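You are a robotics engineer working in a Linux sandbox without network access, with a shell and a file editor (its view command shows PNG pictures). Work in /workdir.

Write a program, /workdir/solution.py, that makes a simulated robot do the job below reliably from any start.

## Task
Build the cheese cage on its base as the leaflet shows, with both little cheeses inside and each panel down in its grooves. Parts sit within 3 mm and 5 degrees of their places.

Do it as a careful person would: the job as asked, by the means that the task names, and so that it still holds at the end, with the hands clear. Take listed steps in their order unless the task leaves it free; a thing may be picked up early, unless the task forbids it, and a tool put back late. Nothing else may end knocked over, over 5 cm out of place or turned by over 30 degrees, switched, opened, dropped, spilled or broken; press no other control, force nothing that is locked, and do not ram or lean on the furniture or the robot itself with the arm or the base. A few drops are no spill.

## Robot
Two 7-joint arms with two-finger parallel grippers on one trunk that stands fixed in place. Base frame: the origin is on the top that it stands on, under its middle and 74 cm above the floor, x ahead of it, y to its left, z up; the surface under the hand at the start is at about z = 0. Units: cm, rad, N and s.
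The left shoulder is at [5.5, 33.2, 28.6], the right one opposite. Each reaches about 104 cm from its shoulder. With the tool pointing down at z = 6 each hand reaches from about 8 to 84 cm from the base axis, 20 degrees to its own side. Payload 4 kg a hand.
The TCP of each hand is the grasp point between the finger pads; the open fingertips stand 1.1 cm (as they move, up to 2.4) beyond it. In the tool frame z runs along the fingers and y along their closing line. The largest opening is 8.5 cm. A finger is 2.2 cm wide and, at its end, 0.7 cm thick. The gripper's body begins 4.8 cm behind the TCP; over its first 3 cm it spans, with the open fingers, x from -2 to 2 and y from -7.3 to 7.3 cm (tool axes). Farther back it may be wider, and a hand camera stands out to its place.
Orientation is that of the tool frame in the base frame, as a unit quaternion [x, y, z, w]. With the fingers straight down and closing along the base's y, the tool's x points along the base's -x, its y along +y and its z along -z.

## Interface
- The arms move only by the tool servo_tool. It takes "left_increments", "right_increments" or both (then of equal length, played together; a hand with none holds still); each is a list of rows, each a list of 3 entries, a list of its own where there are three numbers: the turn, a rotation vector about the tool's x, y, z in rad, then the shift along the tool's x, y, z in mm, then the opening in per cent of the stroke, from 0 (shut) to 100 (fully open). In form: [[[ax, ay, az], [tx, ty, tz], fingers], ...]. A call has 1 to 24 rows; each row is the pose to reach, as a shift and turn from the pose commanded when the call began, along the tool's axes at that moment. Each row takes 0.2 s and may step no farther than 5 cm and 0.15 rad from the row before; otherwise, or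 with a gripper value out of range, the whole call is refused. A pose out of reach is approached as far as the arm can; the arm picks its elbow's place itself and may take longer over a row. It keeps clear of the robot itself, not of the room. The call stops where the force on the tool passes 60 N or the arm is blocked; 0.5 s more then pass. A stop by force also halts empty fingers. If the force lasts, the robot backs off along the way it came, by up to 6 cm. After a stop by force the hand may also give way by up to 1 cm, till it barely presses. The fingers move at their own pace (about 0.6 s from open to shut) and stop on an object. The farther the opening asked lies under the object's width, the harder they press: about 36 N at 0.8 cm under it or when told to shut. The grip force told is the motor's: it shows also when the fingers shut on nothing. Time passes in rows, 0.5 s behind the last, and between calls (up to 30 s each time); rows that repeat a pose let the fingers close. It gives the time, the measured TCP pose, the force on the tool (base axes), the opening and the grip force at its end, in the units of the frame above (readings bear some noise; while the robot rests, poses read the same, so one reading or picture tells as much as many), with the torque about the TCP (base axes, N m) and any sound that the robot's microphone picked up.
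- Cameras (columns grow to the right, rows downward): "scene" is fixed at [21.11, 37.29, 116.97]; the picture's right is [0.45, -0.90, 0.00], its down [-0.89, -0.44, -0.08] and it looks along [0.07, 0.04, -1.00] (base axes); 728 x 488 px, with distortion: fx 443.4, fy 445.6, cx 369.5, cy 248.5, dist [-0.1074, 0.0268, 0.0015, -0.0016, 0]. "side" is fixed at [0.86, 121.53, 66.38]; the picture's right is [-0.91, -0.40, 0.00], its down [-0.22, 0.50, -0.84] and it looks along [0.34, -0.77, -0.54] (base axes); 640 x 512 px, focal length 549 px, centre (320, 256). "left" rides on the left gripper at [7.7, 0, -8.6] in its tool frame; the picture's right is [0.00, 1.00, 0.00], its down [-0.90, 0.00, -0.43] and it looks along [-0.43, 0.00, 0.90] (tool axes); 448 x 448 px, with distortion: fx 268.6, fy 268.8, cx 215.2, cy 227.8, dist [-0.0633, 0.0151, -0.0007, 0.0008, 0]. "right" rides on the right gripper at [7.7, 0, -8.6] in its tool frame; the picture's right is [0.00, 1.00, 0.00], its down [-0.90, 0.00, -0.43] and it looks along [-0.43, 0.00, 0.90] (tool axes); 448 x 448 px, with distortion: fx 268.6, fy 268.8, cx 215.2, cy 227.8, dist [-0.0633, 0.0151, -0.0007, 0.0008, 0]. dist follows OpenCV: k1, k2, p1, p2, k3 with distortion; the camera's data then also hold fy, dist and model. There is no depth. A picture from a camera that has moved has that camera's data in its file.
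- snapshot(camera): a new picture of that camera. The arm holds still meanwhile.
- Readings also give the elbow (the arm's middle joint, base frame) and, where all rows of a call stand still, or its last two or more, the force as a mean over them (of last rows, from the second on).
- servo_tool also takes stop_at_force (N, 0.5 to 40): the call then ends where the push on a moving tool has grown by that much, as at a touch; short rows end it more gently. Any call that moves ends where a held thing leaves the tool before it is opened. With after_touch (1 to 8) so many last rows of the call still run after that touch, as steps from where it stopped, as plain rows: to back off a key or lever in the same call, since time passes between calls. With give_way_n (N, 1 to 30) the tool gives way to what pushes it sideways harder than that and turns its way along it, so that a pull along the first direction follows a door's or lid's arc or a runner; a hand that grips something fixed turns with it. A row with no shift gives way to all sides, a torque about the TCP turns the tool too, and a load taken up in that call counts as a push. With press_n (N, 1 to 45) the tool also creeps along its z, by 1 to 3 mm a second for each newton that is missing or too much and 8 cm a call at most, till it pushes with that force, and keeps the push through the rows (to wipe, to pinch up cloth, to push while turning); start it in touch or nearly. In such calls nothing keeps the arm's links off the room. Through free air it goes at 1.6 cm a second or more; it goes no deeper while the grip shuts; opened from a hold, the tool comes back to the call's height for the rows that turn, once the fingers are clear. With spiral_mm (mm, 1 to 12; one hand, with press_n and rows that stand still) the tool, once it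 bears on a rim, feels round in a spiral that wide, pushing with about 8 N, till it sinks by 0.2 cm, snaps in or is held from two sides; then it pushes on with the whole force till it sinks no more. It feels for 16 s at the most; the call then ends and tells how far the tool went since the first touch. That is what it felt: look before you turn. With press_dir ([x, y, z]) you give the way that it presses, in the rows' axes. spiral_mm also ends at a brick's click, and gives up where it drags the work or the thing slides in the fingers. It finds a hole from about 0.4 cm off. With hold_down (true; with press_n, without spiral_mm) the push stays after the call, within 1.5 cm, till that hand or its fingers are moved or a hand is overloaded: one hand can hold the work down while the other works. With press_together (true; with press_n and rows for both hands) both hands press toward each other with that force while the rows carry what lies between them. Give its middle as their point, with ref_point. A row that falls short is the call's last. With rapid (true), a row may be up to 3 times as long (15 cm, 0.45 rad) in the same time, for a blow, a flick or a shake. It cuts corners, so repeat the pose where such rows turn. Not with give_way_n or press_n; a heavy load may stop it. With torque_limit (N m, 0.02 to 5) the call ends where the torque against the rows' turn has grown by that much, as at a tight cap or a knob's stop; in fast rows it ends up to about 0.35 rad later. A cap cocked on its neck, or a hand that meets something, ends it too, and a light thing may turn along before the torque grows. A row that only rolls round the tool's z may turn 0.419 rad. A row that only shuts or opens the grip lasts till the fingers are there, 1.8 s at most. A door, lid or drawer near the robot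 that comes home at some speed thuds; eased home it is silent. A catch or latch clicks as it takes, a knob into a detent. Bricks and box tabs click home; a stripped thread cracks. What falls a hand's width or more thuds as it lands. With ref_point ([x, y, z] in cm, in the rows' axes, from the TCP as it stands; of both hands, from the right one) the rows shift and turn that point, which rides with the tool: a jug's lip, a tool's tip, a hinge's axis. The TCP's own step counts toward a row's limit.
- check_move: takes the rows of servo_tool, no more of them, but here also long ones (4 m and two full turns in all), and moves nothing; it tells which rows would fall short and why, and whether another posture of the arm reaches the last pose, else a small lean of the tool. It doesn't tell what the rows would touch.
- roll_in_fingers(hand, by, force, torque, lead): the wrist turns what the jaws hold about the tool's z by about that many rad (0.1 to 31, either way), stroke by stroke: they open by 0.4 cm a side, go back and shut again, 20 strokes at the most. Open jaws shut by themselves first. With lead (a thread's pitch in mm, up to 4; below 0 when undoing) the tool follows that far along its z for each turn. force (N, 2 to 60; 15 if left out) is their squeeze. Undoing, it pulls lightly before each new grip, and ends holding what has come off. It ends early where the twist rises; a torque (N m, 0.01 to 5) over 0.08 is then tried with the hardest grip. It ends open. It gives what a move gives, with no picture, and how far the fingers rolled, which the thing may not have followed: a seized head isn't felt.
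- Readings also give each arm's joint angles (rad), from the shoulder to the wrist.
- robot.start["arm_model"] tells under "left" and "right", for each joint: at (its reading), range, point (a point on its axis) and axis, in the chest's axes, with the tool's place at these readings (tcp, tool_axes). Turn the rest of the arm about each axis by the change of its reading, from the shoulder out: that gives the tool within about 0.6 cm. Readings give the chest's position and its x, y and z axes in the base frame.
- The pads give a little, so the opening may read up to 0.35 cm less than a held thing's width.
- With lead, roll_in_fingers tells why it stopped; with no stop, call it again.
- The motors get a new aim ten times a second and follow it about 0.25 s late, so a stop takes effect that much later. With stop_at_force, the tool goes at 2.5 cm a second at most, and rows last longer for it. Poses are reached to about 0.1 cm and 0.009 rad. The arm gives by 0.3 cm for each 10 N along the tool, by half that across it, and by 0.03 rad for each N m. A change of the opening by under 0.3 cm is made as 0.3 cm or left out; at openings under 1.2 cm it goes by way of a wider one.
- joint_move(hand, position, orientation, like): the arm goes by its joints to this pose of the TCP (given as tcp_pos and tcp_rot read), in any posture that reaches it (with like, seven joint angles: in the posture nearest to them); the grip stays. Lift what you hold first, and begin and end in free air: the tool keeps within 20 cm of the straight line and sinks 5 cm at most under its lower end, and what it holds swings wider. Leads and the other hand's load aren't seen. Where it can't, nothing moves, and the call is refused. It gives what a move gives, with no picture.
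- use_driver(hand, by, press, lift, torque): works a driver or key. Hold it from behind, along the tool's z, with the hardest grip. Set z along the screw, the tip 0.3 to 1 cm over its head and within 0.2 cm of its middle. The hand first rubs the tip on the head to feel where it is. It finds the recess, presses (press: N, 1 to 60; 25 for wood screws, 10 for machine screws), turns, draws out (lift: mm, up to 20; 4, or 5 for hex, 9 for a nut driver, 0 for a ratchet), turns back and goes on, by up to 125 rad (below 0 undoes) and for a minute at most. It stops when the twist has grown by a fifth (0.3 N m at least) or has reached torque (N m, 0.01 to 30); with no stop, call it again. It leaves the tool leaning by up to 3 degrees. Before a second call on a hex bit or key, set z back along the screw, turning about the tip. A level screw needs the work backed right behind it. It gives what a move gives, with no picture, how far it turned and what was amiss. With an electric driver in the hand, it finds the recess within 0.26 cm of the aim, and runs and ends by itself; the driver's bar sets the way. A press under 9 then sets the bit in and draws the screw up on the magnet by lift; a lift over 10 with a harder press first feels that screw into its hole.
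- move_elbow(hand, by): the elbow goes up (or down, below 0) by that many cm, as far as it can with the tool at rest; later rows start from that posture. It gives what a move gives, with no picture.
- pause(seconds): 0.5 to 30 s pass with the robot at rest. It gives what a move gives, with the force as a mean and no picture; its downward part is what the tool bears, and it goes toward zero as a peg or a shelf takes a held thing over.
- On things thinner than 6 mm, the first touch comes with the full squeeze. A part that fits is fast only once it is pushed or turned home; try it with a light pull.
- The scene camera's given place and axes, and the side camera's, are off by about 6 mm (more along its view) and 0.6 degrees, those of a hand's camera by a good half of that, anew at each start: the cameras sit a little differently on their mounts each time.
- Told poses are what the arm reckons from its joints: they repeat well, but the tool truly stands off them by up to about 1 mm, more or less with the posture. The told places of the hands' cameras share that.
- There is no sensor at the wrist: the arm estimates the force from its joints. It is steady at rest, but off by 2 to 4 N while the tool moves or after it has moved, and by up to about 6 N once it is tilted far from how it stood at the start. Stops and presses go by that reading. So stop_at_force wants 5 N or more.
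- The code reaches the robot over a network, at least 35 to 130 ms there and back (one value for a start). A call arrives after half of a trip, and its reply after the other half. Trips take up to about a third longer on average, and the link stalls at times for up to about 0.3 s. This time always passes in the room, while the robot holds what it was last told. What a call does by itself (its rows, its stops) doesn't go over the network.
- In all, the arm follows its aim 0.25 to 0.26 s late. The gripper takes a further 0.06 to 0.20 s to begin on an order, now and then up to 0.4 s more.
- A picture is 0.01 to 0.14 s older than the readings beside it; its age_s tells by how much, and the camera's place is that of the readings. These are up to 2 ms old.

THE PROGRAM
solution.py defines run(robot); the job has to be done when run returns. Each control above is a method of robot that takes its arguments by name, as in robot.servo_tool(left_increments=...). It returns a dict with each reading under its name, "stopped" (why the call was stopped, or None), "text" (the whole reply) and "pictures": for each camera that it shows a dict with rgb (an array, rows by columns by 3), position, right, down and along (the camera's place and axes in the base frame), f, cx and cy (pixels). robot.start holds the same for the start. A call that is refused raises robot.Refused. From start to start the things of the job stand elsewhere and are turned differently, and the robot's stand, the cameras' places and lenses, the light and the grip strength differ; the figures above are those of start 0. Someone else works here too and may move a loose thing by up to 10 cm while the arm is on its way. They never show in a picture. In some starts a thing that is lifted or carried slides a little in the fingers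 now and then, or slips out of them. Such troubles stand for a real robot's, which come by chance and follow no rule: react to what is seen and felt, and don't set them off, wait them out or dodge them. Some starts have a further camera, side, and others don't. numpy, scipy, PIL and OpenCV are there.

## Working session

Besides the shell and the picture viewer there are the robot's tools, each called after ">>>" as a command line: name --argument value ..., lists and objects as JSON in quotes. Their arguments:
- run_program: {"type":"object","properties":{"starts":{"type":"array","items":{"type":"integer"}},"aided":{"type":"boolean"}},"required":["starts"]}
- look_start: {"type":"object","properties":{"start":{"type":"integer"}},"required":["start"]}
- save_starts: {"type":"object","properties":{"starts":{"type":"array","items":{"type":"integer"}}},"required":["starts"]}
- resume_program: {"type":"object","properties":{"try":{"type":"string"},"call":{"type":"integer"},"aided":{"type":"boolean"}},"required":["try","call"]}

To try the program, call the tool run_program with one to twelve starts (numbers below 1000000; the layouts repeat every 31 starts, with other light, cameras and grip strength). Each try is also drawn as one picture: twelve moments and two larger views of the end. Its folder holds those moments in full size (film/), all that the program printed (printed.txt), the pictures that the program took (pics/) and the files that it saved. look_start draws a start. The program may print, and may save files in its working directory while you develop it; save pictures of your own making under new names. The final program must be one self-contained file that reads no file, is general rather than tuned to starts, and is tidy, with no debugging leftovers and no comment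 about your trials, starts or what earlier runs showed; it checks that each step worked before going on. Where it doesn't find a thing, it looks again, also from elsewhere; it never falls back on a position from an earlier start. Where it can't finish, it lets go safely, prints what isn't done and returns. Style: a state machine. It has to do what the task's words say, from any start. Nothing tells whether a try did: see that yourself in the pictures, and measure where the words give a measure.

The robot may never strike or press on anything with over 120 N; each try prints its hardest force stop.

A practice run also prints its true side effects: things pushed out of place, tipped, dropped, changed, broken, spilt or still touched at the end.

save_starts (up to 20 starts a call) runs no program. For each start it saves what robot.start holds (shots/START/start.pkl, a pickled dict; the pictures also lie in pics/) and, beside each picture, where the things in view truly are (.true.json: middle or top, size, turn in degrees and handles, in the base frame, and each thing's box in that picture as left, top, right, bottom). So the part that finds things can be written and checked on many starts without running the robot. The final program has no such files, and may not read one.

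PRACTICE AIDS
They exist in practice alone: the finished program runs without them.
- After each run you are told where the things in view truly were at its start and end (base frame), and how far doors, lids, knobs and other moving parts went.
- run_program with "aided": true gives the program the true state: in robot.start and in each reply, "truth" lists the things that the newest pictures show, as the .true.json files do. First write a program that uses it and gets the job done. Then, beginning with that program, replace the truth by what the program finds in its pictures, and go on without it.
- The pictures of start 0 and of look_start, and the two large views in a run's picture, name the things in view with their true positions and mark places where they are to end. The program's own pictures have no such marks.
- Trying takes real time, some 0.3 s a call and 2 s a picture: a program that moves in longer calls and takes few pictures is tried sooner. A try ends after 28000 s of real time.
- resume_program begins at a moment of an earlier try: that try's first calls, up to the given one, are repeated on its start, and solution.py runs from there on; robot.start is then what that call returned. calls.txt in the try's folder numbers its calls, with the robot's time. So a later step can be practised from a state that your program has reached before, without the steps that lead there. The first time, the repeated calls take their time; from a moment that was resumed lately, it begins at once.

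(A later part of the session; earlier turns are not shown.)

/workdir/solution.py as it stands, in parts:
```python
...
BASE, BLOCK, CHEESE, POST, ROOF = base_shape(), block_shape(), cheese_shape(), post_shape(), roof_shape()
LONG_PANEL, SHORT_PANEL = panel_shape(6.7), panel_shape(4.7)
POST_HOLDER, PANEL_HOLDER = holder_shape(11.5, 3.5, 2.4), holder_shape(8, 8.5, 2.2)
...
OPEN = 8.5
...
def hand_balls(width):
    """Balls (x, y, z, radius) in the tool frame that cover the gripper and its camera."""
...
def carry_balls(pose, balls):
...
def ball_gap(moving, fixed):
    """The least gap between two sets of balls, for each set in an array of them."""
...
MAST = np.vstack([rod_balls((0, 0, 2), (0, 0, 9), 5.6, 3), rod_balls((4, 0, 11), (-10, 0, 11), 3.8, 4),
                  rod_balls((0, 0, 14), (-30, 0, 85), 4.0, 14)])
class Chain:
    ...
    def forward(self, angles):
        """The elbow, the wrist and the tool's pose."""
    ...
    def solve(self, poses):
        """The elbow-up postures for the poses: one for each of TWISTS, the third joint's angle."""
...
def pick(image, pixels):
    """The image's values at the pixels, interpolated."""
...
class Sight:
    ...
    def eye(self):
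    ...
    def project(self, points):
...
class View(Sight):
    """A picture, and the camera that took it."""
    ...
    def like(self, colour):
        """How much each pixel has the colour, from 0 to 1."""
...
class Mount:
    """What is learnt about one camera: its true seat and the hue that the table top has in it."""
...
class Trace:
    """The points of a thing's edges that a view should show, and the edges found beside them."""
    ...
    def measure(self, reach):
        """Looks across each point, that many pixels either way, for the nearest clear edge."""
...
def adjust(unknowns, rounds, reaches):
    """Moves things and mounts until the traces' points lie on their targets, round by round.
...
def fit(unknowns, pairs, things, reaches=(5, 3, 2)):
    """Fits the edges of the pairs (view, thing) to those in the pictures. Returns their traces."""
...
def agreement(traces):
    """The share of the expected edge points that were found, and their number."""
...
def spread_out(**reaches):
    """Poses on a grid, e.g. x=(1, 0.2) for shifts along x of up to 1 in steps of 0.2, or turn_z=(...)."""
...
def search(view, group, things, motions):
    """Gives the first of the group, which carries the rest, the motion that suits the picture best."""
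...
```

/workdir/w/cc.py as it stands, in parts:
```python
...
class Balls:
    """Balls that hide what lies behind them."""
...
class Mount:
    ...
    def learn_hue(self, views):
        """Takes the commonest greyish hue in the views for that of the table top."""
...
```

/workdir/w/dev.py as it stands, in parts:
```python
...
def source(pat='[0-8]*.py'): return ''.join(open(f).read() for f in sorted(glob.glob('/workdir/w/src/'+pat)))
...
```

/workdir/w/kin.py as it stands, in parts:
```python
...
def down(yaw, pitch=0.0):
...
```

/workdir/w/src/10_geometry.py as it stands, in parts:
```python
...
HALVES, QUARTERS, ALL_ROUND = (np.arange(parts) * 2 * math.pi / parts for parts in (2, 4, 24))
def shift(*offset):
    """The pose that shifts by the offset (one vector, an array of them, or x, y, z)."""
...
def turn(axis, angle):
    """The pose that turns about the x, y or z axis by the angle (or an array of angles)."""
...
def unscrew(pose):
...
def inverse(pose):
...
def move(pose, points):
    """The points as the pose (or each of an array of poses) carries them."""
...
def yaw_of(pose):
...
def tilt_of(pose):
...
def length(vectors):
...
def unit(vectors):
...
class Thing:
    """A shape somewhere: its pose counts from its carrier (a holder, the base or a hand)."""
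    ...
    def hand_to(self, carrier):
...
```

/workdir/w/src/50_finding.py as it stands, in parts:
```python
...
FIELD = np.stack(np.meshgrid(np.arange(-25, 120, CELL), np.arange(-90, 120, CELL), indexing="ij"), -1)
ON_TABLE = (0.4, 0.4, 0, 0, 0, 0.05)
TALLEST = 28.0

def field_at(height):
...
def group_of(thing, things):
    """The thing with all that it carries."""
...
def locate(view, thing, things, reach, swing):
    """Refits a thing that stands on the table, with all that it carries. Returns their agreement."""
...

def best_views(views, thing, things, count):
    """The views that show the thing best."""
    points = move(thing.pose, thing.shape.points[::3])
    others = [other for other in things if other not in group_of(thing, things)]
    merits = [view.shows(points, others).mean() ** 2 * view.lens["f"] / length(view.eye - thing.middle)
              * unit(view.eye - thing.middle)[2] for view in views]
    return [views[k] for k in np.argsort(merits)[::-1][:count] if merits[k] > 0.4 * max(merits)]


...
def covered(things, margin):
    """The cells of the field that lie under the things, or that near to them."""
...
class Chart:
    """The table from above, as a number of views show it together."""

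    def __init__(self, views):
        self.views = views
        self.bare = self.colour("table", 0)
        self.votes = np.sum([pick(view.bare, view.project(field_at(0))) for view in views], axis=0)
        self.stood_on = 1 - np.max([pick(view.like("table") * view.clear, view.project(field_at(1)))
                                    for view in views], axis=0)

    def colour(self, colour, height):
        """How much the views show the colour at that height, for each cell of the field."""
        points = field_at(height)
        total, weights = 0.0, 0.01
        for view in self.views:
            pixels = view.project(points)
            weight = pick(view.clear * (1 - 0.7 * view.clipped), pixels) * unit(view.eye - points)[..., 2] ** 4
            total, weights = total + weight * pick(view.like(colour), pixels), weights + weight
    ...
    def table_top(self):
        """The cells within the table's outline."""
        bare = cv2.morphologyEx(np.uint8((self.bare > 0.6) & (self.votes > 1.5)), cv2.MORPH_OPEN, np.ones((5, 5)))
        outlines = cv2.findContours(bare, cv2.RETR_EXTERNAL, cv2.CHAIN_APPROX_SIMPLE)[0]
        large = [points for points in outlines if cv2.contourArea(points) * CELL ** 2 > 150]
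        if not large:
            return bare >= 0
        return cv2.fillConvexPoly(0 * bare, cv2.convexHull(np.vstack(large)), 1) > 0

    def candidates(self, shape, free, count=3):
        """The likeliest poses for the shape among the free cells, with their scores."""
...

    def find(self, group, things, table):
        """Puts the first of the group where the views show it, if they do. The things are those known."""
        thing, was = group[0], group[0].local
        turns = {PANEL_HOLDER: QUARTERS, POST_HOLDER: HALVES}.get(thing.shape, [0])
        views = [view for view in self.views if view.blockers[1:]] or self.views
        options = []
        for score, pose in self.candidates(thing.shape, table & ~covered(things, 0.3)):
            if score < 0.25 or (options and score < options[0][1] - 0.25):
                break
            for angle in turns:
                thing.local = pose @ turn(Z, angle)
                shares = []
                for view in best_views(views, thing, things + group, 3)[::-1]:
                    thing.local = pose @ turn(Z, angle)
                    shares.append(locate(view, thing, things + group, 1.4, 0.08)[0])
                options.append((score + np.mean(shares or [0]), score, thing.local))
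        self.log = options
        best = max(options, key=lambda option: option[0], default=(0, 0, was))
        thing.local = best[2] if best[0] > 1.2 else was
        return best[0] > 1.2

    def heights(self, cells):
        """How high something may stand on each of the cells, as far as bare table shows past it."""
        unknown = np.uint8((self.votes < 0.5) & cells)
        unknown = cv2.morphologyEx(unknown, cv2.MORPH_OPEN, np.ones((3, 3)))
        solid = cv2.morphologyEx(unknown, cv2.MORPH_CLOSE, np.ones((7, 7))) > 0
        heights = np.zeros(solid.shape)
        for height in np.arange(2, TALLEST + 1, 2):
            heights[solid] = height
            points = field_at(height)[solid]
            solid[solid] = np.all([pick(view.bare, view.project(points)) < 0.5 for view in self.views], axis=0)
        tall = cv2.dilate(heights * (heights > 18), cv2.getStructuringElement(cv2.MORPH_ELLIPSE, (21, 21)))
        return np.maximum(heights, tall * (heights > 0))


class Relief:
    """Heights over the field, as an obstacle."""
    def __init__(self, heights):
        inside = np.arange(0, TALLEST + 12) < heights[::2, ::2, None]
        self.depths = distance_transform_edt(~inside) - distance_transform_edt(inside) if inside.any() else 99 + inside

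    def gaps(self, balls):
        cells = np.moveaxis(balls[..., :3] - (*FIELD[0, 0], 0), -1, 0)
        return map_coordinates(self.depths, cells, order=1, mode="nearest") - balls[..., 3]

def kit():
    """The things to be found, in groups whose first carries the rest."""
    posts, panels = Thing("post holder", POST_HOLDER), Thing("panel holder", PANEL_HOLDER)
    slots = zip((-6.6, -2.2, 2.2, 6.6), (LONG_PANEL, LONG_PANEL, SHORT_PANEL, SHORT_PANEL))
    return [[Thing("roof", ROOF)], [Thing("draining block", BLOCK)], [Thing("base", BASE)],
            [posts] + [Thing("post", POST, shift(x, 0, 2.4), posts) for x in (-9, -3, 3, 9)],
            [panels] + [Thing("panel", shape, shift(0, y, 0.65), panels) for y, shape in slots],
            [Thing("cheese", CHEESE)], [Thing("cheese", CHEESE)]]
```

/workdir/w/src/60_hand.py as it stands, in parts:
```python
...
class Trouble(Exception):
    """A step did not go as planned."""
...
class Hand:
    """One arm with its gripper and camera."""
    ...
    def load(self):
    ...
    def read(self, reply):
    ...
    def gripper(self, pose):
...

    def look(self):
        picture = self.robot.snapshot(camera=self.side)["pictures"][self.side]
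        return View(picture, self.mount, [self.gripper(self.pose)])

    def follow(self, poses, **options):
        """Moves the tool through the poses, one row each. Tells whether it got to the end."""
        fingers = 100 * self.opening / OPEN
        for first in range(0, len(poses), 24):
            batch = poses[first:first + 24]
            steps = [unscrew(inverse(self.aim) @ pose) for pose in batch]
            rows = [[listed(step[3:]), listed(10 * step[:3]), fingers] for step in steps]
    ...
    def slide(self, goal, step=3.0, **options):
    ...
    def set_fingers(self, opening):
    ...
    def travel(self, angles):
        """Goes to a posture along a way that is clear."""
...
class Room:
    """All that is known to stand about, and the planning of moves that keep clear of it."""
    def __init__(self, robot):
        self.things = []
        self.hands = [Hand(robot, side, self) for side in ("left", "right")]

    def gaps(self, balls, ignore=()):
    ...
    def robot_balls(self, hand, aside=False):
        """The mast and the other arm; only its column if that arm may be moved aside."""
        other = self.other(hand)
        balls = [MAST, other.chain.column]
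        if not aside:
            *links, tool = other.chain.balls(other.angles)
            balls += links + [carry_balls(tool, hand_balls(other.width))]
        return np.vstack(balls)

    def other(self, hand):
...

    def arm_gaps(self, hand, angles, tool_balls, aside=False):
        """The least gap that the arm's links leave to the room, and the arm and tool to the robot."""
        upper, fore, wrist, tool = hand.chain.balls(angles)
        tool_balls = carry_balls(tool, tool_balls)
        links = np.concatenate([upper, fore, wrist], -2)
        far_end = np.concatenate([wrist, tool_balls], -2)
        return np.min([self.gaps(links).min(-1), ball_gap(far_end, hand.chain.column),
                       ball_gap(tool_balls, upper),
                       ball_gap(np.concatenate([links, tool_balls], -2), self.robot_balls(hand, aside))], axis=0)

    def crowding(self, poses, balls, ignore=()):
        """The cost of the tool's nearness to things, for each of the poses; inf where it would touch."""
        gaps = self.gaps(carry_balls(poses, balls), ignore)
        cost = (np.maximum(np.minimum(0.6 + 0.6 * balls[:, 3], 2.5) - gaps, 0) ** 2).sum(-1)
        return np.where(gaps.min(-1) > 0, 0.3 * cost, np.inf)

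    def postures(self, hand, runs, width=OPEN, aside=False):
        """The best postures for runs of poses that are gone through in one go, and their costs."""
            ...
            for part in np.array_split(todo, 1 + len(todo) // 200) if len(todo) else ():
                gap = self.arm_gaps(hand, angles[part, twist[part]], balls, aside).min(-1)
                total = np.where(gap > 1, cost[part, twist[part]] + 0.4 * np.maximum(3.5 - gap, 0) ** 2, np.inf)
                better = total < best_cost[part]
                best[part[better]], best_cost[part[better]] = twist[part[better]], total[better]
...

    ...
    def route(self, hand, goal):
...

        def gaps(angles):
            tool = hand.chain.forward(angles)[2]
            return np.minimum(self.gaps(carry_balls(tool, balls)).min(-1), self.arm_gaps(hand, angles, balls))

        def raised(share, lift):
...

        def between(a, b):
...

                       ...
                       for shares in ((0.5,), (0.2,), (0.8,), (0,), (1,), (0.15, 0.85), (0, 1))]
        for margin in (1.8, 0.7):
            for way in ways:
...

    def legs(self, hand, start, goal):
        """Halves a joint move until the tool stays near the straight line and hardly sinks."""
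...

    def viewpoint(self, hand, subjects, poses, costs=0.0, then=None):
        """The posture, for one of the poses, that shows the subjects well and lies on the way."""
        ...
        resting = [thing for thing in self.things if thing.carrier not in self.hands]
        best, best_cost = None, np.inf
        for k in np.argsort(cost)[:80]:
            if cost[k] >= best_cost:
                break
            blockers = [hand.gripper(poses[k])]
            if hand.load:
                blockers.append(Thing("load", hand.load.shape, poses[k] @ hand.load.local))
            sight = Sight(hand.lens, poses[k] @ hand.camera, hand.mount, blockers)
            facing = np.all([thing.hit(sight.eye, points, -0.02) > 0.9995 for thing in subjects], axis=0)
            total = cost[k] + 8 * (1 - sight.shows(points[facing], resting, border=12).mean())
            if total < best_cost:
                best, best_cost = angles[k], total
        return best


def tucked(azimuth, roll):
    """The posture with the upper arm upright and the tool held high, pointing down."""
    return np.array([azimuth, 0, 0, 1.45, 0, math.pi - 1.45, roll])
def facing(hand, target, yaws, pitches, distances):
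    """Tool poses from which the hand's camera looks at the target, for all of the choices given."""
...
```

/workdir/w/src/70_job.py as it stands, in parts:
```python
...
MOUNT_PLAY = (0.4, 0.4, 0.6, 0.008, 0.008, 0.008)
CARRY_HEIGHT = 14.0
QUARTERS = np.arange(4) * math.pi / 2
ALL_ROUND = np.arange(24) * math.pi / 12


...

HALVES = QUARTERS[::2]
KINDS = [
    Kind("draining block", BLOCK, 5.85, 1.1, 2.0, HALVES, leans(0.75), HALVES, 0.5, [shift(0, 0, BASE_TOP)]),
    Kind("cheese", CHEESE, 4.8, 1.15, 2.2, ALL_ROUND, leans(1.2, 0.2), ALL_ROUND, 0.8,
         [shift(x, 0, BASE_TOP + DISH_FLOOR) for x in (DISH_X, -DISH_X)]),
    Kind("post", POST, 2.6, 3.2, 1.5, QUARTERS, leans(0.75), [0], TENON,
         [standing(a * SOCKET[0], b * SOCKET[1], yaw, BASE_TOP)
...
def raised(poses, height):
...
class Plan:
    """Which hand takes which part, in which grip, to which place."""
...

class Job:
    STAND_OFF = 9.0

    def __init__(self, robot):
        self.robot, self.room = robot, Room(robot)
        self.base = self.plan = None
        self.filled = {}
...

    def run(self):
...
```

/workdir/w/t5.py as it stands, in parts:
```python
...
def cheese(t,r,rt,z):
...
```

View /workdir/w/a.png

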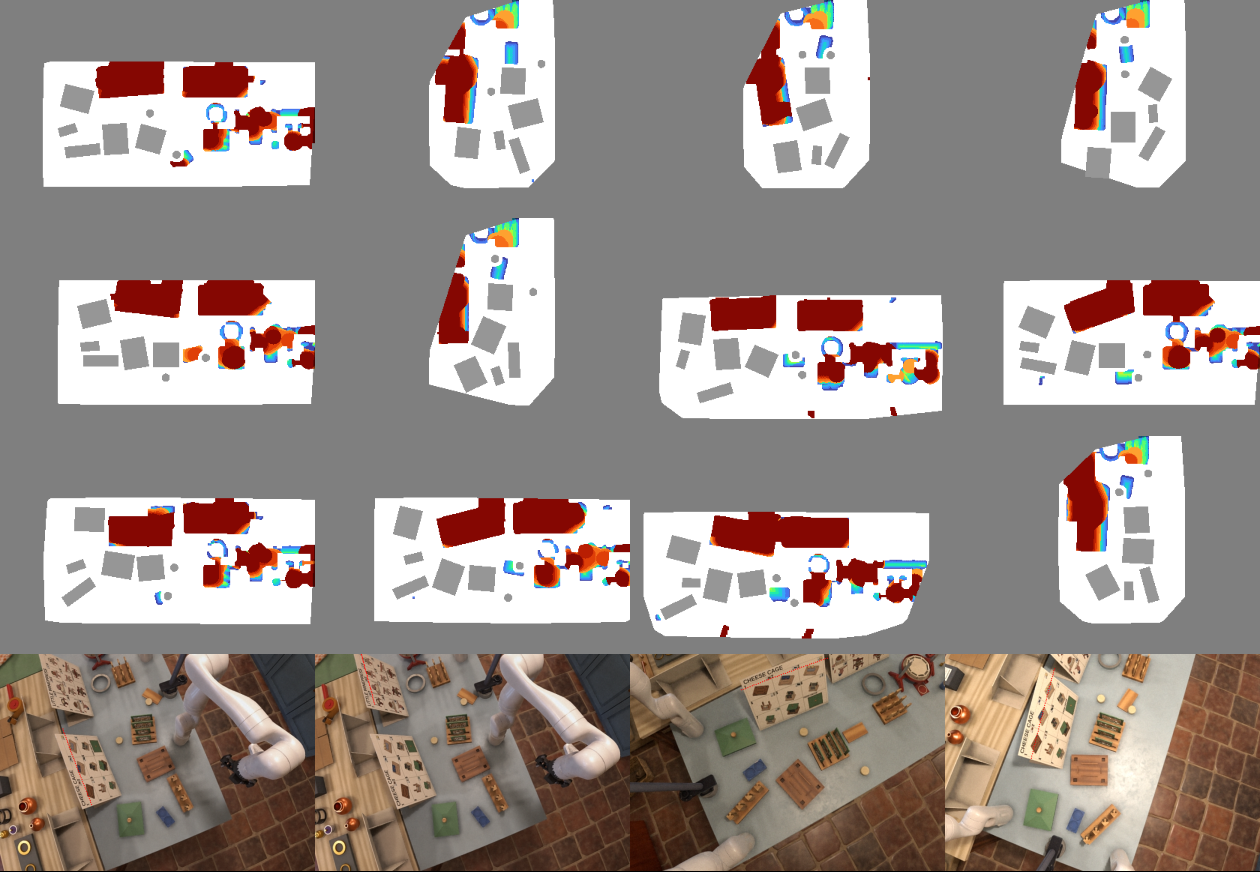

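```bash
cd /workdir/w; python3 - <<'E'
p='src/50_finding.py'; s=open(p).read()
s=s.replace('''    """The table from above, as a number of views show it together."""

    def __init__(self, views):
        self.views = views
        self.bare = self.colour("table", 0)
        self.votes = np.sum([pick(view.bare, view.project(field_at(0))) for view in views], axis=0)
        self.stood_on = 1 - np.max([pick(view.like("table") * view.clear, view.project(field_at(1)))
                                    for view in views], axis=0)
''','''    """The table from above, as the hands' views and the fixed camera's overviews show it together."""

    def __init__(self, views, overviews):
        self.near_views, self.views = views, views + overviews
        self.votes = np.sum([pick(view.bare, view.project(field_at(0))) for view in self.views], axis=0)
        self.stood_on = 1 - np.max([pick(view.like("table") * view.clear, view.project(field_at(1)))
                                    for view in self.views], axis=0)
        self.table = self.table_top()
''')
s=s.replace('''        bare = cv2.morphologyEx(np.uint8((self.bare > 0.6) & (self.votes > 1.5)), cv2.MORPH_OPEN, np.ones((5, 5)))
''','''        bare = np.uint8((self.colour("table", 0) > 0.6) & (self.votes > 1.5))
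        bare = cv2.morphologyEx(bare, cv2.MORPH_OPEN, np.ones((5, 5)))
''')
s=s.replace('''        return cv2.fillConvexPoly(0 * bare, cv2.convexHull(np.vstack(large)), 1) > 0
''','''        corners = cv2.boxPoints(cv2.minAreaRect(np.vstack(large)))
        return cv2.fillConvexPoly(0 * bare, corners.round().astype(np.int32), 1) > 0
''')
i=s.index("    def find(self"); j=s.index("    def heights")
s=s[:i]+'''    def match(self, thing, pose, things):
        """How well the thing's edges suit the views near that pose; it is left where the best view has it."""
        shares, thing.local = [0.0], pose
        for view in best_views(self.near_views, thing, things, 3)[::-1]:
            thing.local = pose
            shares.append(locate(view, thing, things, 1.4, 0.08)[0])
        return sum(shares) / max(len(shares) - 1, 1)

    def find(self, group, things):
        """Puts the first of the group where the views show it, if they do. The things are those known."""
        thing, options = group[0], []
        turns = QUARTERS if thing.shape is PANEL_HOLDER else HALVES if group[1:] else [0]
        for score, pose in self.candidates(thing.shape, self.table & ~covered(things, 0.3)):
            if score > max([0.25] + [option[1] - 0.25 for option in options]):
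                options += [(score + self.match(thing, pose @ turn(Z, angle), things + group), score, thing.local)
                            for angle in turns]
        total, _, thing.local = max(options, key=lambda option: option[0], default=(0, 0, thing.local))
        log("  find", thing.name, " ".join("%.2f+%.2f" % (b, a - b) for a, b, _ in options), total > 1.2 and where(thing))
        return total > 1.2

'''+s[j:]
s=s.replace("heights * (heights > 18)","heights * (heights > 22)")
s=s.replace('''        self.depths = distance_transform_edt(~inside) - distance_transform_edt(inside) if inside.any() else 99 + inside
''','''        self.depths = distance_transform_edt(~inside) - distance_transform_edt(inside)
        if not inside.any():
            self.depths[:] = 99
''')
open(p,'w').write(s)

p='src/60_hand.py'; s=open(p).read()
s=s.replace('''    def look(self):
        picture = self.robot.snapshot(camera=self.side)["pictures"][self.side]
        return View(picture, self.mount, [self.gripper(self.pose)])
''','''    def look(self):
        picture = self.robot.snapshot(camera=self.side)["pictures"][self.side]
        robot = np.vstack([self.room.robot_balls(self), self.chain.column])
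        return View(picture, self.mount, [self.gripper(self.pose), Balls(robot)])

    def balls(self):
        """Balls that cover the arm and the gripper as they stand."""
        *links, tool = self.chain.balls(self.angles)
        return np.vstack(links + [carry_balls(tool, hand_balls(self.width))])
''')
s=s.replace('''        balls = [MAST, other.chain.column]
        if not aside:
            *links, tool = other.chain.balls(other.angles)
            balls += links + [carry_balls(tool, hand_balls(other.width))]
        return np.vstack(balls)
''','''        return np.vstack([MAST, other.chain.column] + ([] if aside else [other.balls()]))
''')
s=s.replace('''        self.things = []
        self.hands = [Hand(robot, side, self) for side in ("left", "right")]
''','''        self.robot, self.things, self.scene_mount = robot, [], Mount()
        self.hands = [Hand(robot, side, self) for side in ("left", "right")]
        self.clutter = Relief(np.zeros(FIELD.shape[:2]))
        self.unseen = Relief(np.full(FIELD.shape[:2], TALLEST))

    def overview(self):
        picture = self.robot.snapshot(camera="scene")["pictures"]["scene"]
        robot = np.vstack([MAST] + [np.vstack([hand.chain.column, hand.balls()]) for hand in self.hands])
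        return View(picture, self.scene_mount, [Balls(robot)])

    def note_clutter(self, chart):
        """Takes from the chart what stands on the table besides the known things, and where the table ends."""
        feet = [np.zeros(2)] + [hand.chain.shoulder[:2] for hand in self.hands]
        known = covered(self.things, 2.5) | (np.min([length(FIELD - foot) for foot in feet], axis=0) < 9)
        self.clutter = Relief(chart.heights(chart.table & ~known))
        self.unseen = Relief(TALLEST * ~(chart.table | known))
''')
i=s.index("    def arm_gaps"); j=s.index("    def crowding")
s=s[:i]+'''    def arm_gaps(self, hand, angles, tool_balls, aside=False):
        """The least gaps that postures leave: to the robot (and, for the links, to the things),
        to the clutter, and to what lies beyond the table."""
        upper, fore, wrist, tool = hand.chain.balls(angles)
        tool_balls = carry_balls(tool, tool_balls)
        links = np.concatenate([upper, fore, wrist], -2)
        far_end, all_balls = np.concatenate([wrist, tool_balls], -2), np.concatenate([links, tool_balls], -2)
        known = np.min([self.gaps(links).min(-1), ball_gap(far_end, hand.chain.column), ball_gap(tool_balls, upper),
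                        ball_gap(all_balls, self.robot_balls(hand, aside))], axis=0)
        return np.stack([known, self.clutter.gaps(all_balls).min(-1), self.unseen.gaps(all_balls).min(-1)], -1)

'''+s[j:]
s=s.replace('''                gap = self.arm_gaps(hand, angles[part, twist[part]], balls, aside).min(-1)
                total = np.where(gap > 1, cost[part, twist[part]] + 0.4 * np.maximum(3.5 - gap, 0) ** 2, np.inf)
''','''                gaps = self.arm_gaps(hand, angles[part, twist[part]], balls, aside).min(1)
                nearness = np.maximum((3.5, 2.5, 0) - gaps, 0) ** (2, 2, 1) @ (0.4, 0.25, 0.08)
                total = np.where(gaps[:, 0] > 1, cost[part, twist[part]] + nearness, np.inf)
''')
s=s.replace('''            tool = hand.chain.forward(angles)[2]
            return np.minimum(self.gaps(carry_balls(tool, balls)).min(-1), self.arm_gaps(hand, angles, balls))
''','''            least = self.arm_gaps(hand, angles, balls)
            least[:, 0] = np.minimum(least[:, 0], self.gaps(carry_balls(hand.chain.forward(angles)[2], balls)).min(-1))
            return least
''')
i=s.index("        for margin in (1.8, 0.7):"); j=s.index("    def legs")
s=s[:i]+'''        best, best_cost = None, np.inf
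        for way in ways:
            stops = [start] + way + [goal]
            path = np.vstack([between(a, b) for a, b in zip(stops, stops[1:])])
            from_ends = np.abs(path[:, None] - [start, goal]).max(-1)
            wanted, left = np.minimum(2.2, (ends - 0.3 + 3 * from_ends[..., None]).min(1)), gaps(path)
            cost = np.maximum(wanted - left, 0).max(0) @ (2, 1, 0.3)
            if (left[:, 0] >= np.minimum(wanted[:, 0], 0.7)).all() and cost < best_cost - 0.1:
                best, best_cost = stops, cost
                if cost < 0.1:
                    break
        if best is None:
            raise Trouble(f"the {hand.side} arm has no clear way")
        if best_cost > 0.5: log("  route cost", best_cost, len(best))
        return [leg for a, b in zip(best, best[1:]) for leg in self.legs(hand, a, b)]

'''+s[j:]
open(p,'w').write(s)
p='src/10_geometry.py'; s=open(p).read()
open(p,'w').write(s)
E
cat > src/15_log.py <<'E'


def log(*args):
    print(*[("%.2f" % a if isinstance(a, (float, np.floating)) else "(%.2f %d)" % a if isinstance(a, tuple) else a) for a in args])


def where(thing):
    return "%s %.0f t%.0f" % (thing.middle.round(2), math.degrees(yaw_of(thing.pose)), math.degrees(tilt_of(thing.pose)))


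np.set_printoptions(precision=2, suppress=True, linewidth=170)
E
python3 - <<'E'
p='/workdir/w/src/70_job.py'; s=open(p).read()
head=s[:s.index("class Job:")]
head=head.replace('''ON_TABLE = (0.4, 0.4, 0, 0, 0, 0.05)
''','').replace('''QUARTERS = np.arange(4) * math.pi / 2
ALL_ROUND = np.arange(24) * math.pi / 12
''','''STAND_OFF = 9.0
# Where the hands look from: the arm's turn outward and the wrist's bend; the second set is for a second look.
OUTLOOKS = [[(1.25, 1.55), (0.8, 1.0), (0.2, 1.6), (0.0, 1.0), (-0.8, 1.55), (-0.65, 0.9)],
            [(1.6, 1.25), (0.7, 1.4), (0.4, 1.15), (-0.3, 1.3), (-0.3, 0.8), (-1.1, 1.3)]]
''').replace("HALVES = QUARTERS[::2]\n","").replace("CARRY_HEIGHT = 14.0","CARRY_HEIGHT = 15.5")
body='''def pick_run(part, grips):
    """The tool's poses for taking the part: standing off, gripping, lifted."""
    at = part.pose @ grips
    lift = CARRY_HEIGHT - move(part.pose, part.shape.corners)[:, 2].min()
    return np.stack([at @ shift(-STAND_OFF * Z), at, raised(at, max(lift, 3))], -3)


def place_run(kind, seats, grips):
    """The tool's poses for putting a part on a seat (given in the base frame): lifted, down."""
    at = seats @ grips
    return np.stack([raised(at, CARRY_HEIGHT - seats[..., 2, 3] - kind.shape.corners[:, 2].min()), at], -3)


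class Job:
    """The state machine. Each state is a method that does a step, checks it and returns the next state."""

    def __init__(self, robot):
        self.room = Room(robot)
        self.lost = kit()
        self.base = next(group[0] for group in self.lost if group[0].shape is BASE)
        self.filled = {}
        self.plan = self.hand = self.gauged_by = None
        self.calibrated, self.inspected = set(), {}
        self.views, self.overviews = [], []
        self.troubles = self.misses = 0

    def run(self):
        state = self.survey
        while state:
            log(f"[{state.__name__}]", self.plan.kind.name if self.plan else "")
            try:
                state = state()
            except Trouble as trouble:
                print(f"{state.__name__}: {trouble}")
                self.troubles += 1
                state = self.recover if self.troubles < 8 else None

    # -- helpers

    @property
    def things(self):
        return self.room.things

    def lose(self, thing):
        """Forgets where the thing is, and so all that it carries."""
        group = group_of(thing, self.things)
        self.room.things = [other for other in self.things if other not in group]
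        thing.hand_to(None)
        thing.pivot = np.eye(4)
        self.lost.append(group)
        self.inspected.pop(thing, None)
        if thing is self.base:
            self.gauged_by = None

    def outward(self, hand, azimuth, bend=None, roll=0.0):
        angles = tucked(azimuth * np.sign(hand.chain.shoulder[1]) * hand.chain.signs[0], roll)
        angles[5] = bend or angles[5]
        return angles

    def park(self, hand):
        goal = self.outward(hand, 1.75, roll=np.clip(hand.angles[6], -2.5, 2.5))
        if np.abs(goal - hand.angles).max() > 0.4:
            hand.travel(goal)

    def rise(self, hand, height):
        if hand.pose[2, 3] < height:
            hand.slide(raised(hand.aim, height - hand.aim[2, 3]))

    def look_round(self, outlooks):
        """Takes pictures of the whole table from high up, with one hand after the other."""
        for hand in sorted(self.room.hands, key=lambda hand: hand is not self.hand):
            self.park(hand)
        self.overviews.append(self.room.overview())
        for hand in self.room.hands:
            for azimuth, bend in outlooks:
                hand.travel(self.outward(hand, azimuth, bend))
                self.views.append(hand.look())
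                if hand.load:
                    self.views[-1].blockers.append(Thing("load", hand.load.shape, hand.load.pose))
            self.overviews.append(self.room.overview())
            self.park(hand)
        for mount in [hand.mount for hand in self.room.hands] + [self.room.scene_mount]:
            mount.learn_hue([view for view in self.views + self.overviews if view.mount is mount])
        return Chart(self.views, self.overviews)

    def view_of(self, hand, subjects, target, yaws, distances, pitches=np.arange(-0.3, 0.5, 0.15), then=None):
        """Goes where the hand's camera shows the subjects well and takes a picture; None if it can't."""
        posture = self.room.viewpoint(hand, subjects, facing(hand, target, yaws, pitches, distances), then=then)
        if posture is None:
            return None
        hand.travel(posture)
        return hand.look()

    def rate(self, hand, runs, kind, opening, ignore):
        """The costs of going through each of the runs of poses, and the postures for them."""
        _, first, index = np.unique(runs.round(3).reshape(len(runs), -1) + 0.0, axis=0,
                                    return_index=True, return_inverse=True)
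        runs = runs[first]
        cost = np.max([self.room.crowding(runs, hand_balls(width), ignore).max(-1)
                       for width in (kind.width, opening)], axis=0)
        angles, clear = np.zeros(runs.shape[:2] + (7,)), np.isfinite(cost)
        if clear.any():
            angles[clear], strain = self.room.postures(hand, runs[clear], aside=True)
            cost[clear] += strain
        return cost[index.ravel()], angles[index.ravel()]

    def plans(self, kind, parts, places):
        """The best way for each hand to put each of the parts in one of the places."""
        grips, lean = kind.grips()
        seats = np.array([kind.places[place] @ turn(Z, angle) for place in places for angle in kind.turns])
        runs = place_run(kind, self.base.pose @ seats[:, None], grips[None]).reshape(-1, 2, 4, 4)
        for hand in self.room.hands:
            put, put_angles = self.rate(hand, runs, kind, kind.width + 1, parts)
            put, put_angles = put.reshape(len(seats), -1), put_angles[:, 0].reshape(len(seats), -1, 7)
            for part in parts:
                take, angles = self.rate(hand, pick_run(part, grips), kind, kind.width + kind.spare, [part])
                cost = take + put + 2 * lean ** 2 + 0.1 * np.abs(put_angles - angles[:, 2]).max(-1)
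                cost += 0.06 * np.abs(angles[:, 0] - hand.angles).max(-1) + 0.7 * (hand is not self.hand)
                cost -= 0.5 * (self.inspected.get(part) is hand)
                s, g = np.unravel_index(cost.argmin(), cost.shape)
                if np.isfinite(cost[s, g]):
                    yield Plan(cost[s, g], hand, kind, part, grips[g], places[s // len(kind.turns)], seats[s])

    def reach(self, run):
        """Goes to the first pose of a run, in a posture that suits all of it."""
        angles, cost = self.room.postures(self.hand, run[None], self.hand.width)
        if not np.isfinite(cost[0]):
            raise Trouble(f"the {self.hand.side} hand can't reach there")
        self.hand.travel(angles[0, 0])
        self.hand.slide(run[0])

    def settle(self, goal, point):
        """Corrects the aim until a point that rides with the tool truly is where the goal has it."""
        for _ in range(4):
            miss = move(goal, point) - move(self.hand.pose, point)
            if length(miss[:2]) < 0.04:
                break
            self.hand.follow([shift(0.8 * miss) @ self.hand.aim])

    def holds(self):
        """Whether the fingers stand as far apart as the part is wide."""
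        return -min(0.65, self.plan.kind.width / 2) < self.hand.width - self.plan.kind.width < 0.35

    def keep_hold(self):
        if not self.holds():
            raise Trouble(f"the {self.plan.kind.name} has left the fingers")

    def sight_part(self, reach, swing):
        """Measures the part to be taken, and its holder. Tells how far it is from where it was thought to be."""
        part, view = self.plan.part, self.hand.look()
        before, holder = part.pose, part.carrier or part
        share, count = locate(view, holder, self.things, reach, swing)
        log("  sight", (share, count))
        if count > 10 and share < 0.55:
            self.lose(holder)
            raise Trouble(f"the {holder.name} is not where it was")
        if part.carrier:
            share, count = agreement(fit([(part, (0.2, 0.05, 0, 0, 0, 0.02))], [(view, part)], self.things))
            log("  part", (share, count))
        corners = part.shape.corners
        off = length(move(part.pose, corners) - move(before, corners)).max()
        log("  at", where(part), "off", off)
        return off

    # -- states

    def survey(self):
        """Finds what is lost, checks that the rest is still in its place, and notes the clutter."""
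        if self.hand is None:
            for hand in self.room.hands:
                self.rise(hand, 42)
        self.views, self.overviews = [], []
        for outlooks in OUTLOOKS:
            chart = self.look_round(outlooks)
            for thing in [thing for thing in self.things if thing.carrier is None]:
                was = thing.local
                share = chart.match(thing, was, self.things)
                log("  still", thing.name, share, length(thing.local[:3, 3] - was[:3, 3]))
                if share < 0.55:
                    self.lose(thing)
                elif length(thing.local[:3, 3] - was[:3, 3]) < 1:
                    thing.local = was
            for group in sorted(self.lost, key=lambda group: FINDING_ORDER.index(group[0].shape)):
                if chart.find(group, self.things):
                    self.lost.remove(group)
                    self.things.extend(group)
            self.room.note_clutter(chart)
            if not self.lost:
                break
        if self.base not in self.things:
            raise Trouble("the base is not to be seen")
        return self.carry if self.hand and self.hand.load else self.choose

    def choose(self):
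        """Plans the next step of the leaflet."""
        for kind in KINDS:
            places = [place for place in range(len(kind.places)) if (kind, place) not in self.filled]
            if places:
                break
        else:
            return self.finish
        parts = [part for part in self.things if part.shape is kind.shape and part not in self.filled.values()]
        plans = list(self.plans(kind, parts, places))
        if not plans:
            raise Trouble(f"there is no way to put a {kind.name} in place")
        self.plan = plan = min(plans, key=lambda plan: plan.cost)
        log("  plan", plan.hand.side, kind.name, where(plan.part), "cost", plan.cost, "lean", math.pi - tilt_of(plan.grip))
        self.hand, self.misses = plan.hand, 0
        self.park(self.room.other(plan.hand))
        if plan.hand not in self.calibrated:
            return self.calibrate
        if self.gauged_by is not plan.hand:
            return self.gauge
        if kind.shape is CHEESE and self.inspected.get(plan.part) is not plan.hand:
            return self.inspect
        return self.approach

    def calibrate(self):
        """Learns where the hand's camera truly sits, from views of the base from all round."""
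        hand, base = self.hand, self.base
        bearing = math.atan2(*(base.middle - hand.chain.shoulder)[1::-1])
        side = -np.sign(hand.chain.shoulder[1])
        rounds = [(-0.6, 0.25, 21), (-2.0, -0.1, 28), (-3.5, 0.3, 28), (-5.0, -0.1, 22)]
        views = [self.view_of(hand, [base], base.middle, bearing + side * yaw + np.arange(-0.5, 0.6, 0.25),
                              distance + np.array([0, 3, 7]), pitch + np.arange(-0.3, 0.4, 0.15))
                 for yaw, pitch, distance in rounds[::1 if hand.angles[6] > 0 else -1]]
        views, start, traces = [view for view in views if view], base.local, []
        for view in views:
            base.local = start
            locate(view, base, self.things, reach=2.2, swing=0.1)
            traces.append(Trace(view, base, self.things))
            traces[-1].weights[:] = 1
        base.local, seat = start, hand.mount.local
        unknowns = [(hand.mount, MOUNT_PLAY), (base, ON_TABLE)]
        adjust(unknowns, [traces], [20])
        share, count = agreement(fit(unknowns, [(view, thing) for view in views for thing in group_of(base, self.things)],
                                     self.things, (6, 4, 3, 2)))
        log("  mount", hand.side, unscrew(hand.mount.local) * (1, 1, 1, 100, 100, 100), (share, count), len(views), where(base))
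        if share < 0.75:
            hand.mount.local = seat
            self.lose(base)
            raise Trouble("the views of the base disagree")
        self.calibrated.add(hand)
        self.gauged_by = hand
        return self.choose

    def gauge(self):
        """Measures the base with the hand that is to work on it."""
        view = self.view_of(self.hand, [self.base], self.base.middle + 3 * Z, ALL_ROUND, (24, 28, 32))
        before = self.base.local
        share, count = locate(view, self.base, self.things, 1.0, 0.05) if view else (0, 0)
        log("  gauged", (share, count), unscrew(inverse(before) @ self.base.local)[[0, 1, 5]])
        if share < 0.65:
            self.lose(self.base)
            raise Trouble("the base is not where it was")
        self.gauged_by = self.hand
        return self.choose

    def inspect(self):
        """Finds from two sides how a cheese lies: flat, on something or leaning on it."""
        hand, part = self.hand, self.plan.part
        views, yaws = [], ALL_ROUND
        for _ in range(2):
            poses = facing(hand, part.middle, yaws, np.arange(-1.2, 0.7, 0.2), (17, 22, 28))
            eyes = (poses @ hand.camera)[:, :3, 3]
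            sights = unit(eyes - part.middle)
            costs = 4 * (sights[:, 2] - 0.8) ** 2 + 0.06 * length(eyes - part.middle)
            for view in views:
                costs += 6 * np.maximum(sights @ unit(view.eye - part.middle) - 0.6, 0)
            posture = self.room.viewpoint(hand, [part], poses, costs)
            if posture is None:
                raise Trouble("the cheese can't be seen from near by")
            hand.travel(posture)
            views.append(hand.look())
        share = lie_of_cheese(views, part, self.things)
        log("  cheese", share, where(part))
        if share < 0.55:
            self.lose(part)
            raise Trouble("the cheese is not where it was")
        self.inspected[part] = hand
        return self.choose

    def approach(self):
        """Stands off the part and measures it."""
        self.hand.opening = OPEN
        self.reach(pick_run(self.plan.part, self.plan.grip))
        return self.choose if self.sight_part(1.5, 0.1) > 1.0 else self.grasp

    def grasp(self):
        plan, hand, part, kind = self.plan, self.hand, self.plan.part, self.plan.kind
        at = part.pose @ plan.grip
        hand.opening = min(kind.width + kind.spare, OPEN)
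        if not (hand.slide(at @ shift(0, 0, -kind.depth - 1.5), step=2) and hand.slide(at, step=0.5, stop_at_force=10)):
            raise Trouble(f"the fingers met something at the {kind.name}: {hand.stopped}")
        self.settle(at, np.zeros(3))
        if self.sight_part(0.6, 0.04) > 0.5:
            hand.slide(at @ shift(0, 0, -kind.depth - 1.5), step=1)
            return self.choose
        hand.set_fingers(0)
        log("  shut", hand.width, hand.force, hand.stopped)
        if not self.holds():
            raise Trouble(f"the fingers missed the {kind.name}")
        part.carrier, part.local, part.pivot = hand, inverse(plan.grip), plan.grip @ shift(0, 0, 1)
        return self.lift

    def lift(self):
        hand, part = self.hand, self.plan.part
        height = CARRY_HEIGHT - move(part.pose, part.shape.corners)[:, 2].min()
        if hand.slide(raised(hand.aim, 2.5), step=0.6):
            hand.slide(raised(hand.aim, max(height - 2.5, 0)), step=2.5)
        log("  lifted", hand.width, hand.force, hand.stopped)
        self.keep_hold()
        return self.carry

    def carry(self):
        plan, part = self.plan, self.plan.part
        self.reach(place_run(plan.kind, self.base.pose @ plan.seat, inverse(part.local)))
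        self.keep_hold()
        return self.align

    def align(self):
        """Just over the place, measures the part in the fingers and the base under it."""
        plan, hand, part, kind, base = self.plan, self.hand, self.plan.part, self.plan.kind, self.base
        hand.slide(raised(base.pose @ plan.seat @ inverse(part.local), kind.engage + 2.2), step=2)
        self.keep_hold()
        view, before, base_before = hand.look(), part.local, base.local
        held = measure_held(view, part, self.things)
        seen = agreement(fit([(base, (0.1, 0.1, 0, 0, 0, 0.01))],
                             [(view, thing) for thing in group_of(base, self.things)], self.things, (3, 2)))
        log("  held", hand.width, held, unscrew(inverse(before @ part.pivot) @ part.local @ part.pivot), "base", seen,
            unscrew(inverse(base_before) @ base.local)[[0, 1, 5]])
        if seen[1] > 40 and seen[0] < 0.5:
            self.lose(base)
            raise Trouble("the base is not where it was")
        return self.insert

    def insert(self):
        plan, hand, part, kind = self.plan, self.hand, self.plan.part, self.plan.kind
        nudge = NUDGES[self.misses % len(NUDGES)]
        goal = self.base.pose @ shift(*nudge, 0) @ plan.seat @ inverse(part.local)
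        foot = move(part.local, kind.shape.corners[:, 2].min() * Z)
        if hand.slide(raised(goal, kind.engage + 0.5), step=0.6, stop_at_force=7):
            self.settle(raised(goal, kind.engage + 0.5), foot)
            for height, step in ((max(kind.engage - 0.8, 0.4), 0.12), (0.4, 0.5), (-0.6, 0.1)):
                if not hand.slide(raised(hand.aim, goal[2, 3] + height - hand.aim[2, 3]), step, stop_at_force=7):
                    break
        log("  down", move(hand.pose, foot) - move(goal, foot), hand.force, bool(hand.stopped), hand.width)
        self.keep_hold()
        if hand.pose[2, 3] - goal[2, 3] < 0.3:
            return self.release
        self.misses += 1
        if self.misses > 2 * len(NUDGES):
            raise Trouble(f"the {kind.name} won't go down")
        hand.slide(raised(hand.aim, goal[2, 3] + kind.engage + 1 - hand.aim[2, 3]), step=1)
        return self.align

    def release(self):
        plan, hand, part, kind = self.plan, self.hand, self.plan.part, self.plan.kind
        hand.set_fingers(kind.width + 1)
        part.carrier, part.local, part.pivot = self.base, plan.seat, np.eye(4)
        self.filled[kind, plan.place] = part
        hand.slide(raised(hand.aim, kind.depth + 1), step=1)
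        hand.opening = OPEN
        hand.slide(raised(hand.aim, 5))
        return self.verify

    def verify(self):
        plan, hand, part, base = self.plan, self.hand, self.plan.part, self.base
        view = self.view_of(hand, [base, part], base.middle + 3 * Z, ALL_ROUND, (24, 28, 32))
        base_before = base.local
        seen = agreement(fit([(base, ON_TABLE)], [(view, base)], self.things))
        share = agreement(fit([(part, (0.08, 0.08, 0.03, 0.004, 0.004, 0.02))], [(view, part)], self.things))
        log("  verify", share, unscrew(inverse(plan.seat) @ part.local), "base", seen,
            unscrew(inverse(base_before) @ base.local)[[0, 1, 5]],
            *[agreement([Trace(view, other, self.things).measure(2)]) for other in self.filled.values()])
        return self.choose

    def recover(self):
        """Gets the hand clear after a trouble, and looks at everything afresh."""
        hand = self.hand
        if hand and hand.load and not self.holds():
            self.lose(hand.load)
        if hand and hand.load:
            self.rise(hand, hand.pose[2, 3] + CARRY_HEIGHT - move(hand.load.pose, hand.load.shape.corners)[:, 2].min())
        elif hand:
            hand.set_fingers(min(hand.width + 1, OPEN))
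            hand.slide(hand.aim @ shift(0, 0, -4), step=1)
            hand.opening = OPEN
            self.rise(hand, 18)
        return self.survey

    def finish(self):
        for hand in sorted(self.room.hands, key=lambda hand: hand is not self.hand):
            self.park(hand)


def run(robot):
    Job(robot).run()
'''
head=head.replace("STAND_OFF = 9.0\n","STAND_OFF = 9.0\nNUDGES = [(0, 0), (0, 0), (0.15, 0), (-0.15, 0), (0, 0.15), (0, -0.15)]\n")
open(p,'w').write(head+body)
p='/workdir/w/src/50_finding.py'; s=open(p).read()
s=s.replace('''def best_views(''','''def lie_of_cheese(views, cheese, things):
    """Fits a cheese that may lie flat, on something or leaning on it. Returns its agreement."""
    start, sights = cheese.local, []
    for view in views:
        cheese.local = start
        locate(view, cheese, things, 2.0, 0)
        sights.append(unit(cheese.middle - view.eye))
    across = np.eye(3) - np.einsum("ki,kj->kij", sights, sights)
    pull = 0.01 * np.eye(3)
    middle = np.linalg.solve(across.sum(0) + pull, np.einsum("kij,kj->i", across, [view.eye for view in views])
                             + pull @ cheese.middle)
    cheese.pivot, options = shift(CHEESE.middle), []
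    for tilt, towards in [(0, 0)] + [(0.3, angle) for angle in ALL_ROUND[::4]]:
        cheese.local = shift(middle) @ turn(Z, towards) @ turn(X, tilt) @ shift(-CHEESE.middle)
        traces = fit([(cheese, (0.3, 0.3, 0.3, 0.1, 0.1, 0))], [(view, cheese) for view in views], things, (6, 4, 3, 2))
        options.append((agreement(traces)[0] - 0.1 * tilt_of(cheese.local), cheese.local))
    share, cheese.local = max(options, key=lambda option: option[0])
    cheese.pivot = np.eye(4)
    return share


def measure_held(view, part, things):
    """Refits a part in the fingers, where it may have slid along the pads or turned between them."""
    spin = 0.03 if part.shape is ROOF else 0.003
    search(view, [part], things, spread_out(x=(0.9, 0.18), z=(1.2, 0.2), turn_y=(0.21, 0.03)))
    return agreement(fit([(part, (0.2, 0.03, 0.2, 0.005, 0.03, spin))], [(view, part)], things))


def best_views(''')
s=s.replace('''def kit():''','''FINDING_ORDER = [ROOF, BLOCK, BASE, POST_HOLDER, PANEL_HOLDER, CHEESE, POST, LONG_PANEL, SHORT_PANEL]


def kit():''')
open(p,'w').write(s)
E
cat > exp4.py <<'E'

# ---- dev only: keep all views, compare with the truth in aided runs
import pickle, time
_look = Hand.look
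KEEP = []
NAMES = {'cheese cage base': BASE, 'grooved post': POST, 'draining block': BLOCK, 'little cheese': CHEESE, 'long gauze panel': LONG_PANEL, 'short gauze panel': SHORT_PANEL, 'cage roof': ROOF, 'post holder': POST_HOLDER, 'panel holder': PANEL_HOLDER}
class Spy:
    def __init__(self, robot):
        self.r = robot; self.start = robot.start; self.Refused = robot.Refused; self.job = None; self.n = 0; self.said = set()
    def __getattr__(self, name):
        def call(**k):
            self.n += 1
            r = getattr(self.r, name)(**k)
            if r.get('stopped') and 'as much as was asked' not in r['stopped']: print('   !! call', self.n, name, r['stopped'][:150])
            for line in r['text'].split('\n'):
                if 'sound' in line.lower() or 'thud' in line.lower(): print('   !! call', self.n, line[:150])
            if name == 'snapshot':
                job = self.job
                KEEP.append(dict(n=self.n, cam=k['camera'], pic=r['pictures'][k['camera']], truth=r.get('truth'), poses=[h.pose for h in job.room.hands], angles=[h.angles for h in job.room.hands],
                                 width=[h.width for h in job.room.hands], mounts=[(h.mount.local, h.mount.table_hue) for h in job.room.hands], things=[(t.name, [n for n in NAMES if NAMES[n] is t.shape][0], t.pose, t.carrier in job.room.hands) for t in job.things]))
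                for t in r.get('truth') or []:
                    mine = [o for o in job.things if o.shape is NAMES.get(t['name'])]
                    if mine:
                        o = min(mine, key=lambda o: length(o.middle - t['centre'])); e = np.array(t['centre']) - o.middle
                        key = (t['name'], tuple(t['centre']))
                        if (length(e) > 1.2 or (o.carrier in job.room.hands and length(e) > 0.45)) and key not in self.said:
                            self.said.add(key); print('   ?? call', self.n, t['name'], t['centre'], t['yaw'], t['tilt'], 'err', e, 'HELD' if o.carrier in job.room.hands else '')
            return r
        return call
_log = log
def log(*a):
    if a[0].startswith('['): a = a + ('call %d' % SPY.n,)
    _log(*a)
def run(robot):
    global SPY
    SPY = spy = Spy(robot); spy.job = job = Job(spy); t = time.process_time()
    try: job.run()
    finally:
        pickle.dump(dict(start=dict(robot.start), shots=KEEP), open('out.pkl', 'wb'))
        sys.stdout.flush(); 
        text = '\n'.join(OUT); open('log.txt', 'w').write(text)
        _print('placed', len(job.filled), 'troubles', job.troubles, 'cpu %.0f' % (time.process_time() - t), '|', ' | '.join(l.strip()[:110] for l in OUT if not l.startswith(('[', '  ')) or l.startswith('   '))[:900])
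import sys, builtins
OUT = []; _print = builtins.print
def print(*a): OUT.append(' '.join(str(x) for x in a))
E
cat > mk.py <<'E'
from dev import *
open('/workdir/solution.py','w').write(source()+open(sys.argv[1]).read())
E
python3 mk.py exp4.py; python3 -c "import ast;ast.parse(open('/workdir/solution.py').read())"; python3 -m pyflakes /workdir/solution.py 2>&1 | head
```

```text
python3.13: No module named pyflakes
```

```bash
cd /workdir/w; wc -l ../solution.py; df -h /workdir | tail -1; cat > undef.py <<'E'
import ast,sys,builtins
t=ast.parse(open(sys.argv[1]).read())
defs=set(dir(builtins)); used={}
for n in ast.walk(t):
    if isinstance(n,(ast.FunctionDef,ast.ClassDef)): defs.add(n.name)
    elif isinstance(n,ast.arg): defs.add(n.arg)
    elif isinstance(n,ast.alias): defs.add((n.asname or n.name).split('.')[0])
    elif isinstance(n,ast.ExceptHandler) and n.name: defs.add(n.name)
    elif isinstance(n,ast.Name):
        if isinstance(n.ctx,ast.Store): defs.add(n.id)
        else: used[n.id]=n.lineno
attrs={n.attr for n in ast.walk(t) if isinstance(n,ast.Attribute)}
print('undefined',{k:v for k,v in used.items() if k not in defs})
print('unused',sorted(d for d in defs-set(dir(builtins)) if d not in used and d not in attrs and not d.startswith('_')))
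E
python3 undef.py ../solution.py
```

```text
1624 ../solution.py
/dev/vda        252G  2.1G   80G   3% /
undefined {}
unused ['CAMERA_ALONG', 'CAMERA_AT', 'frame']
```

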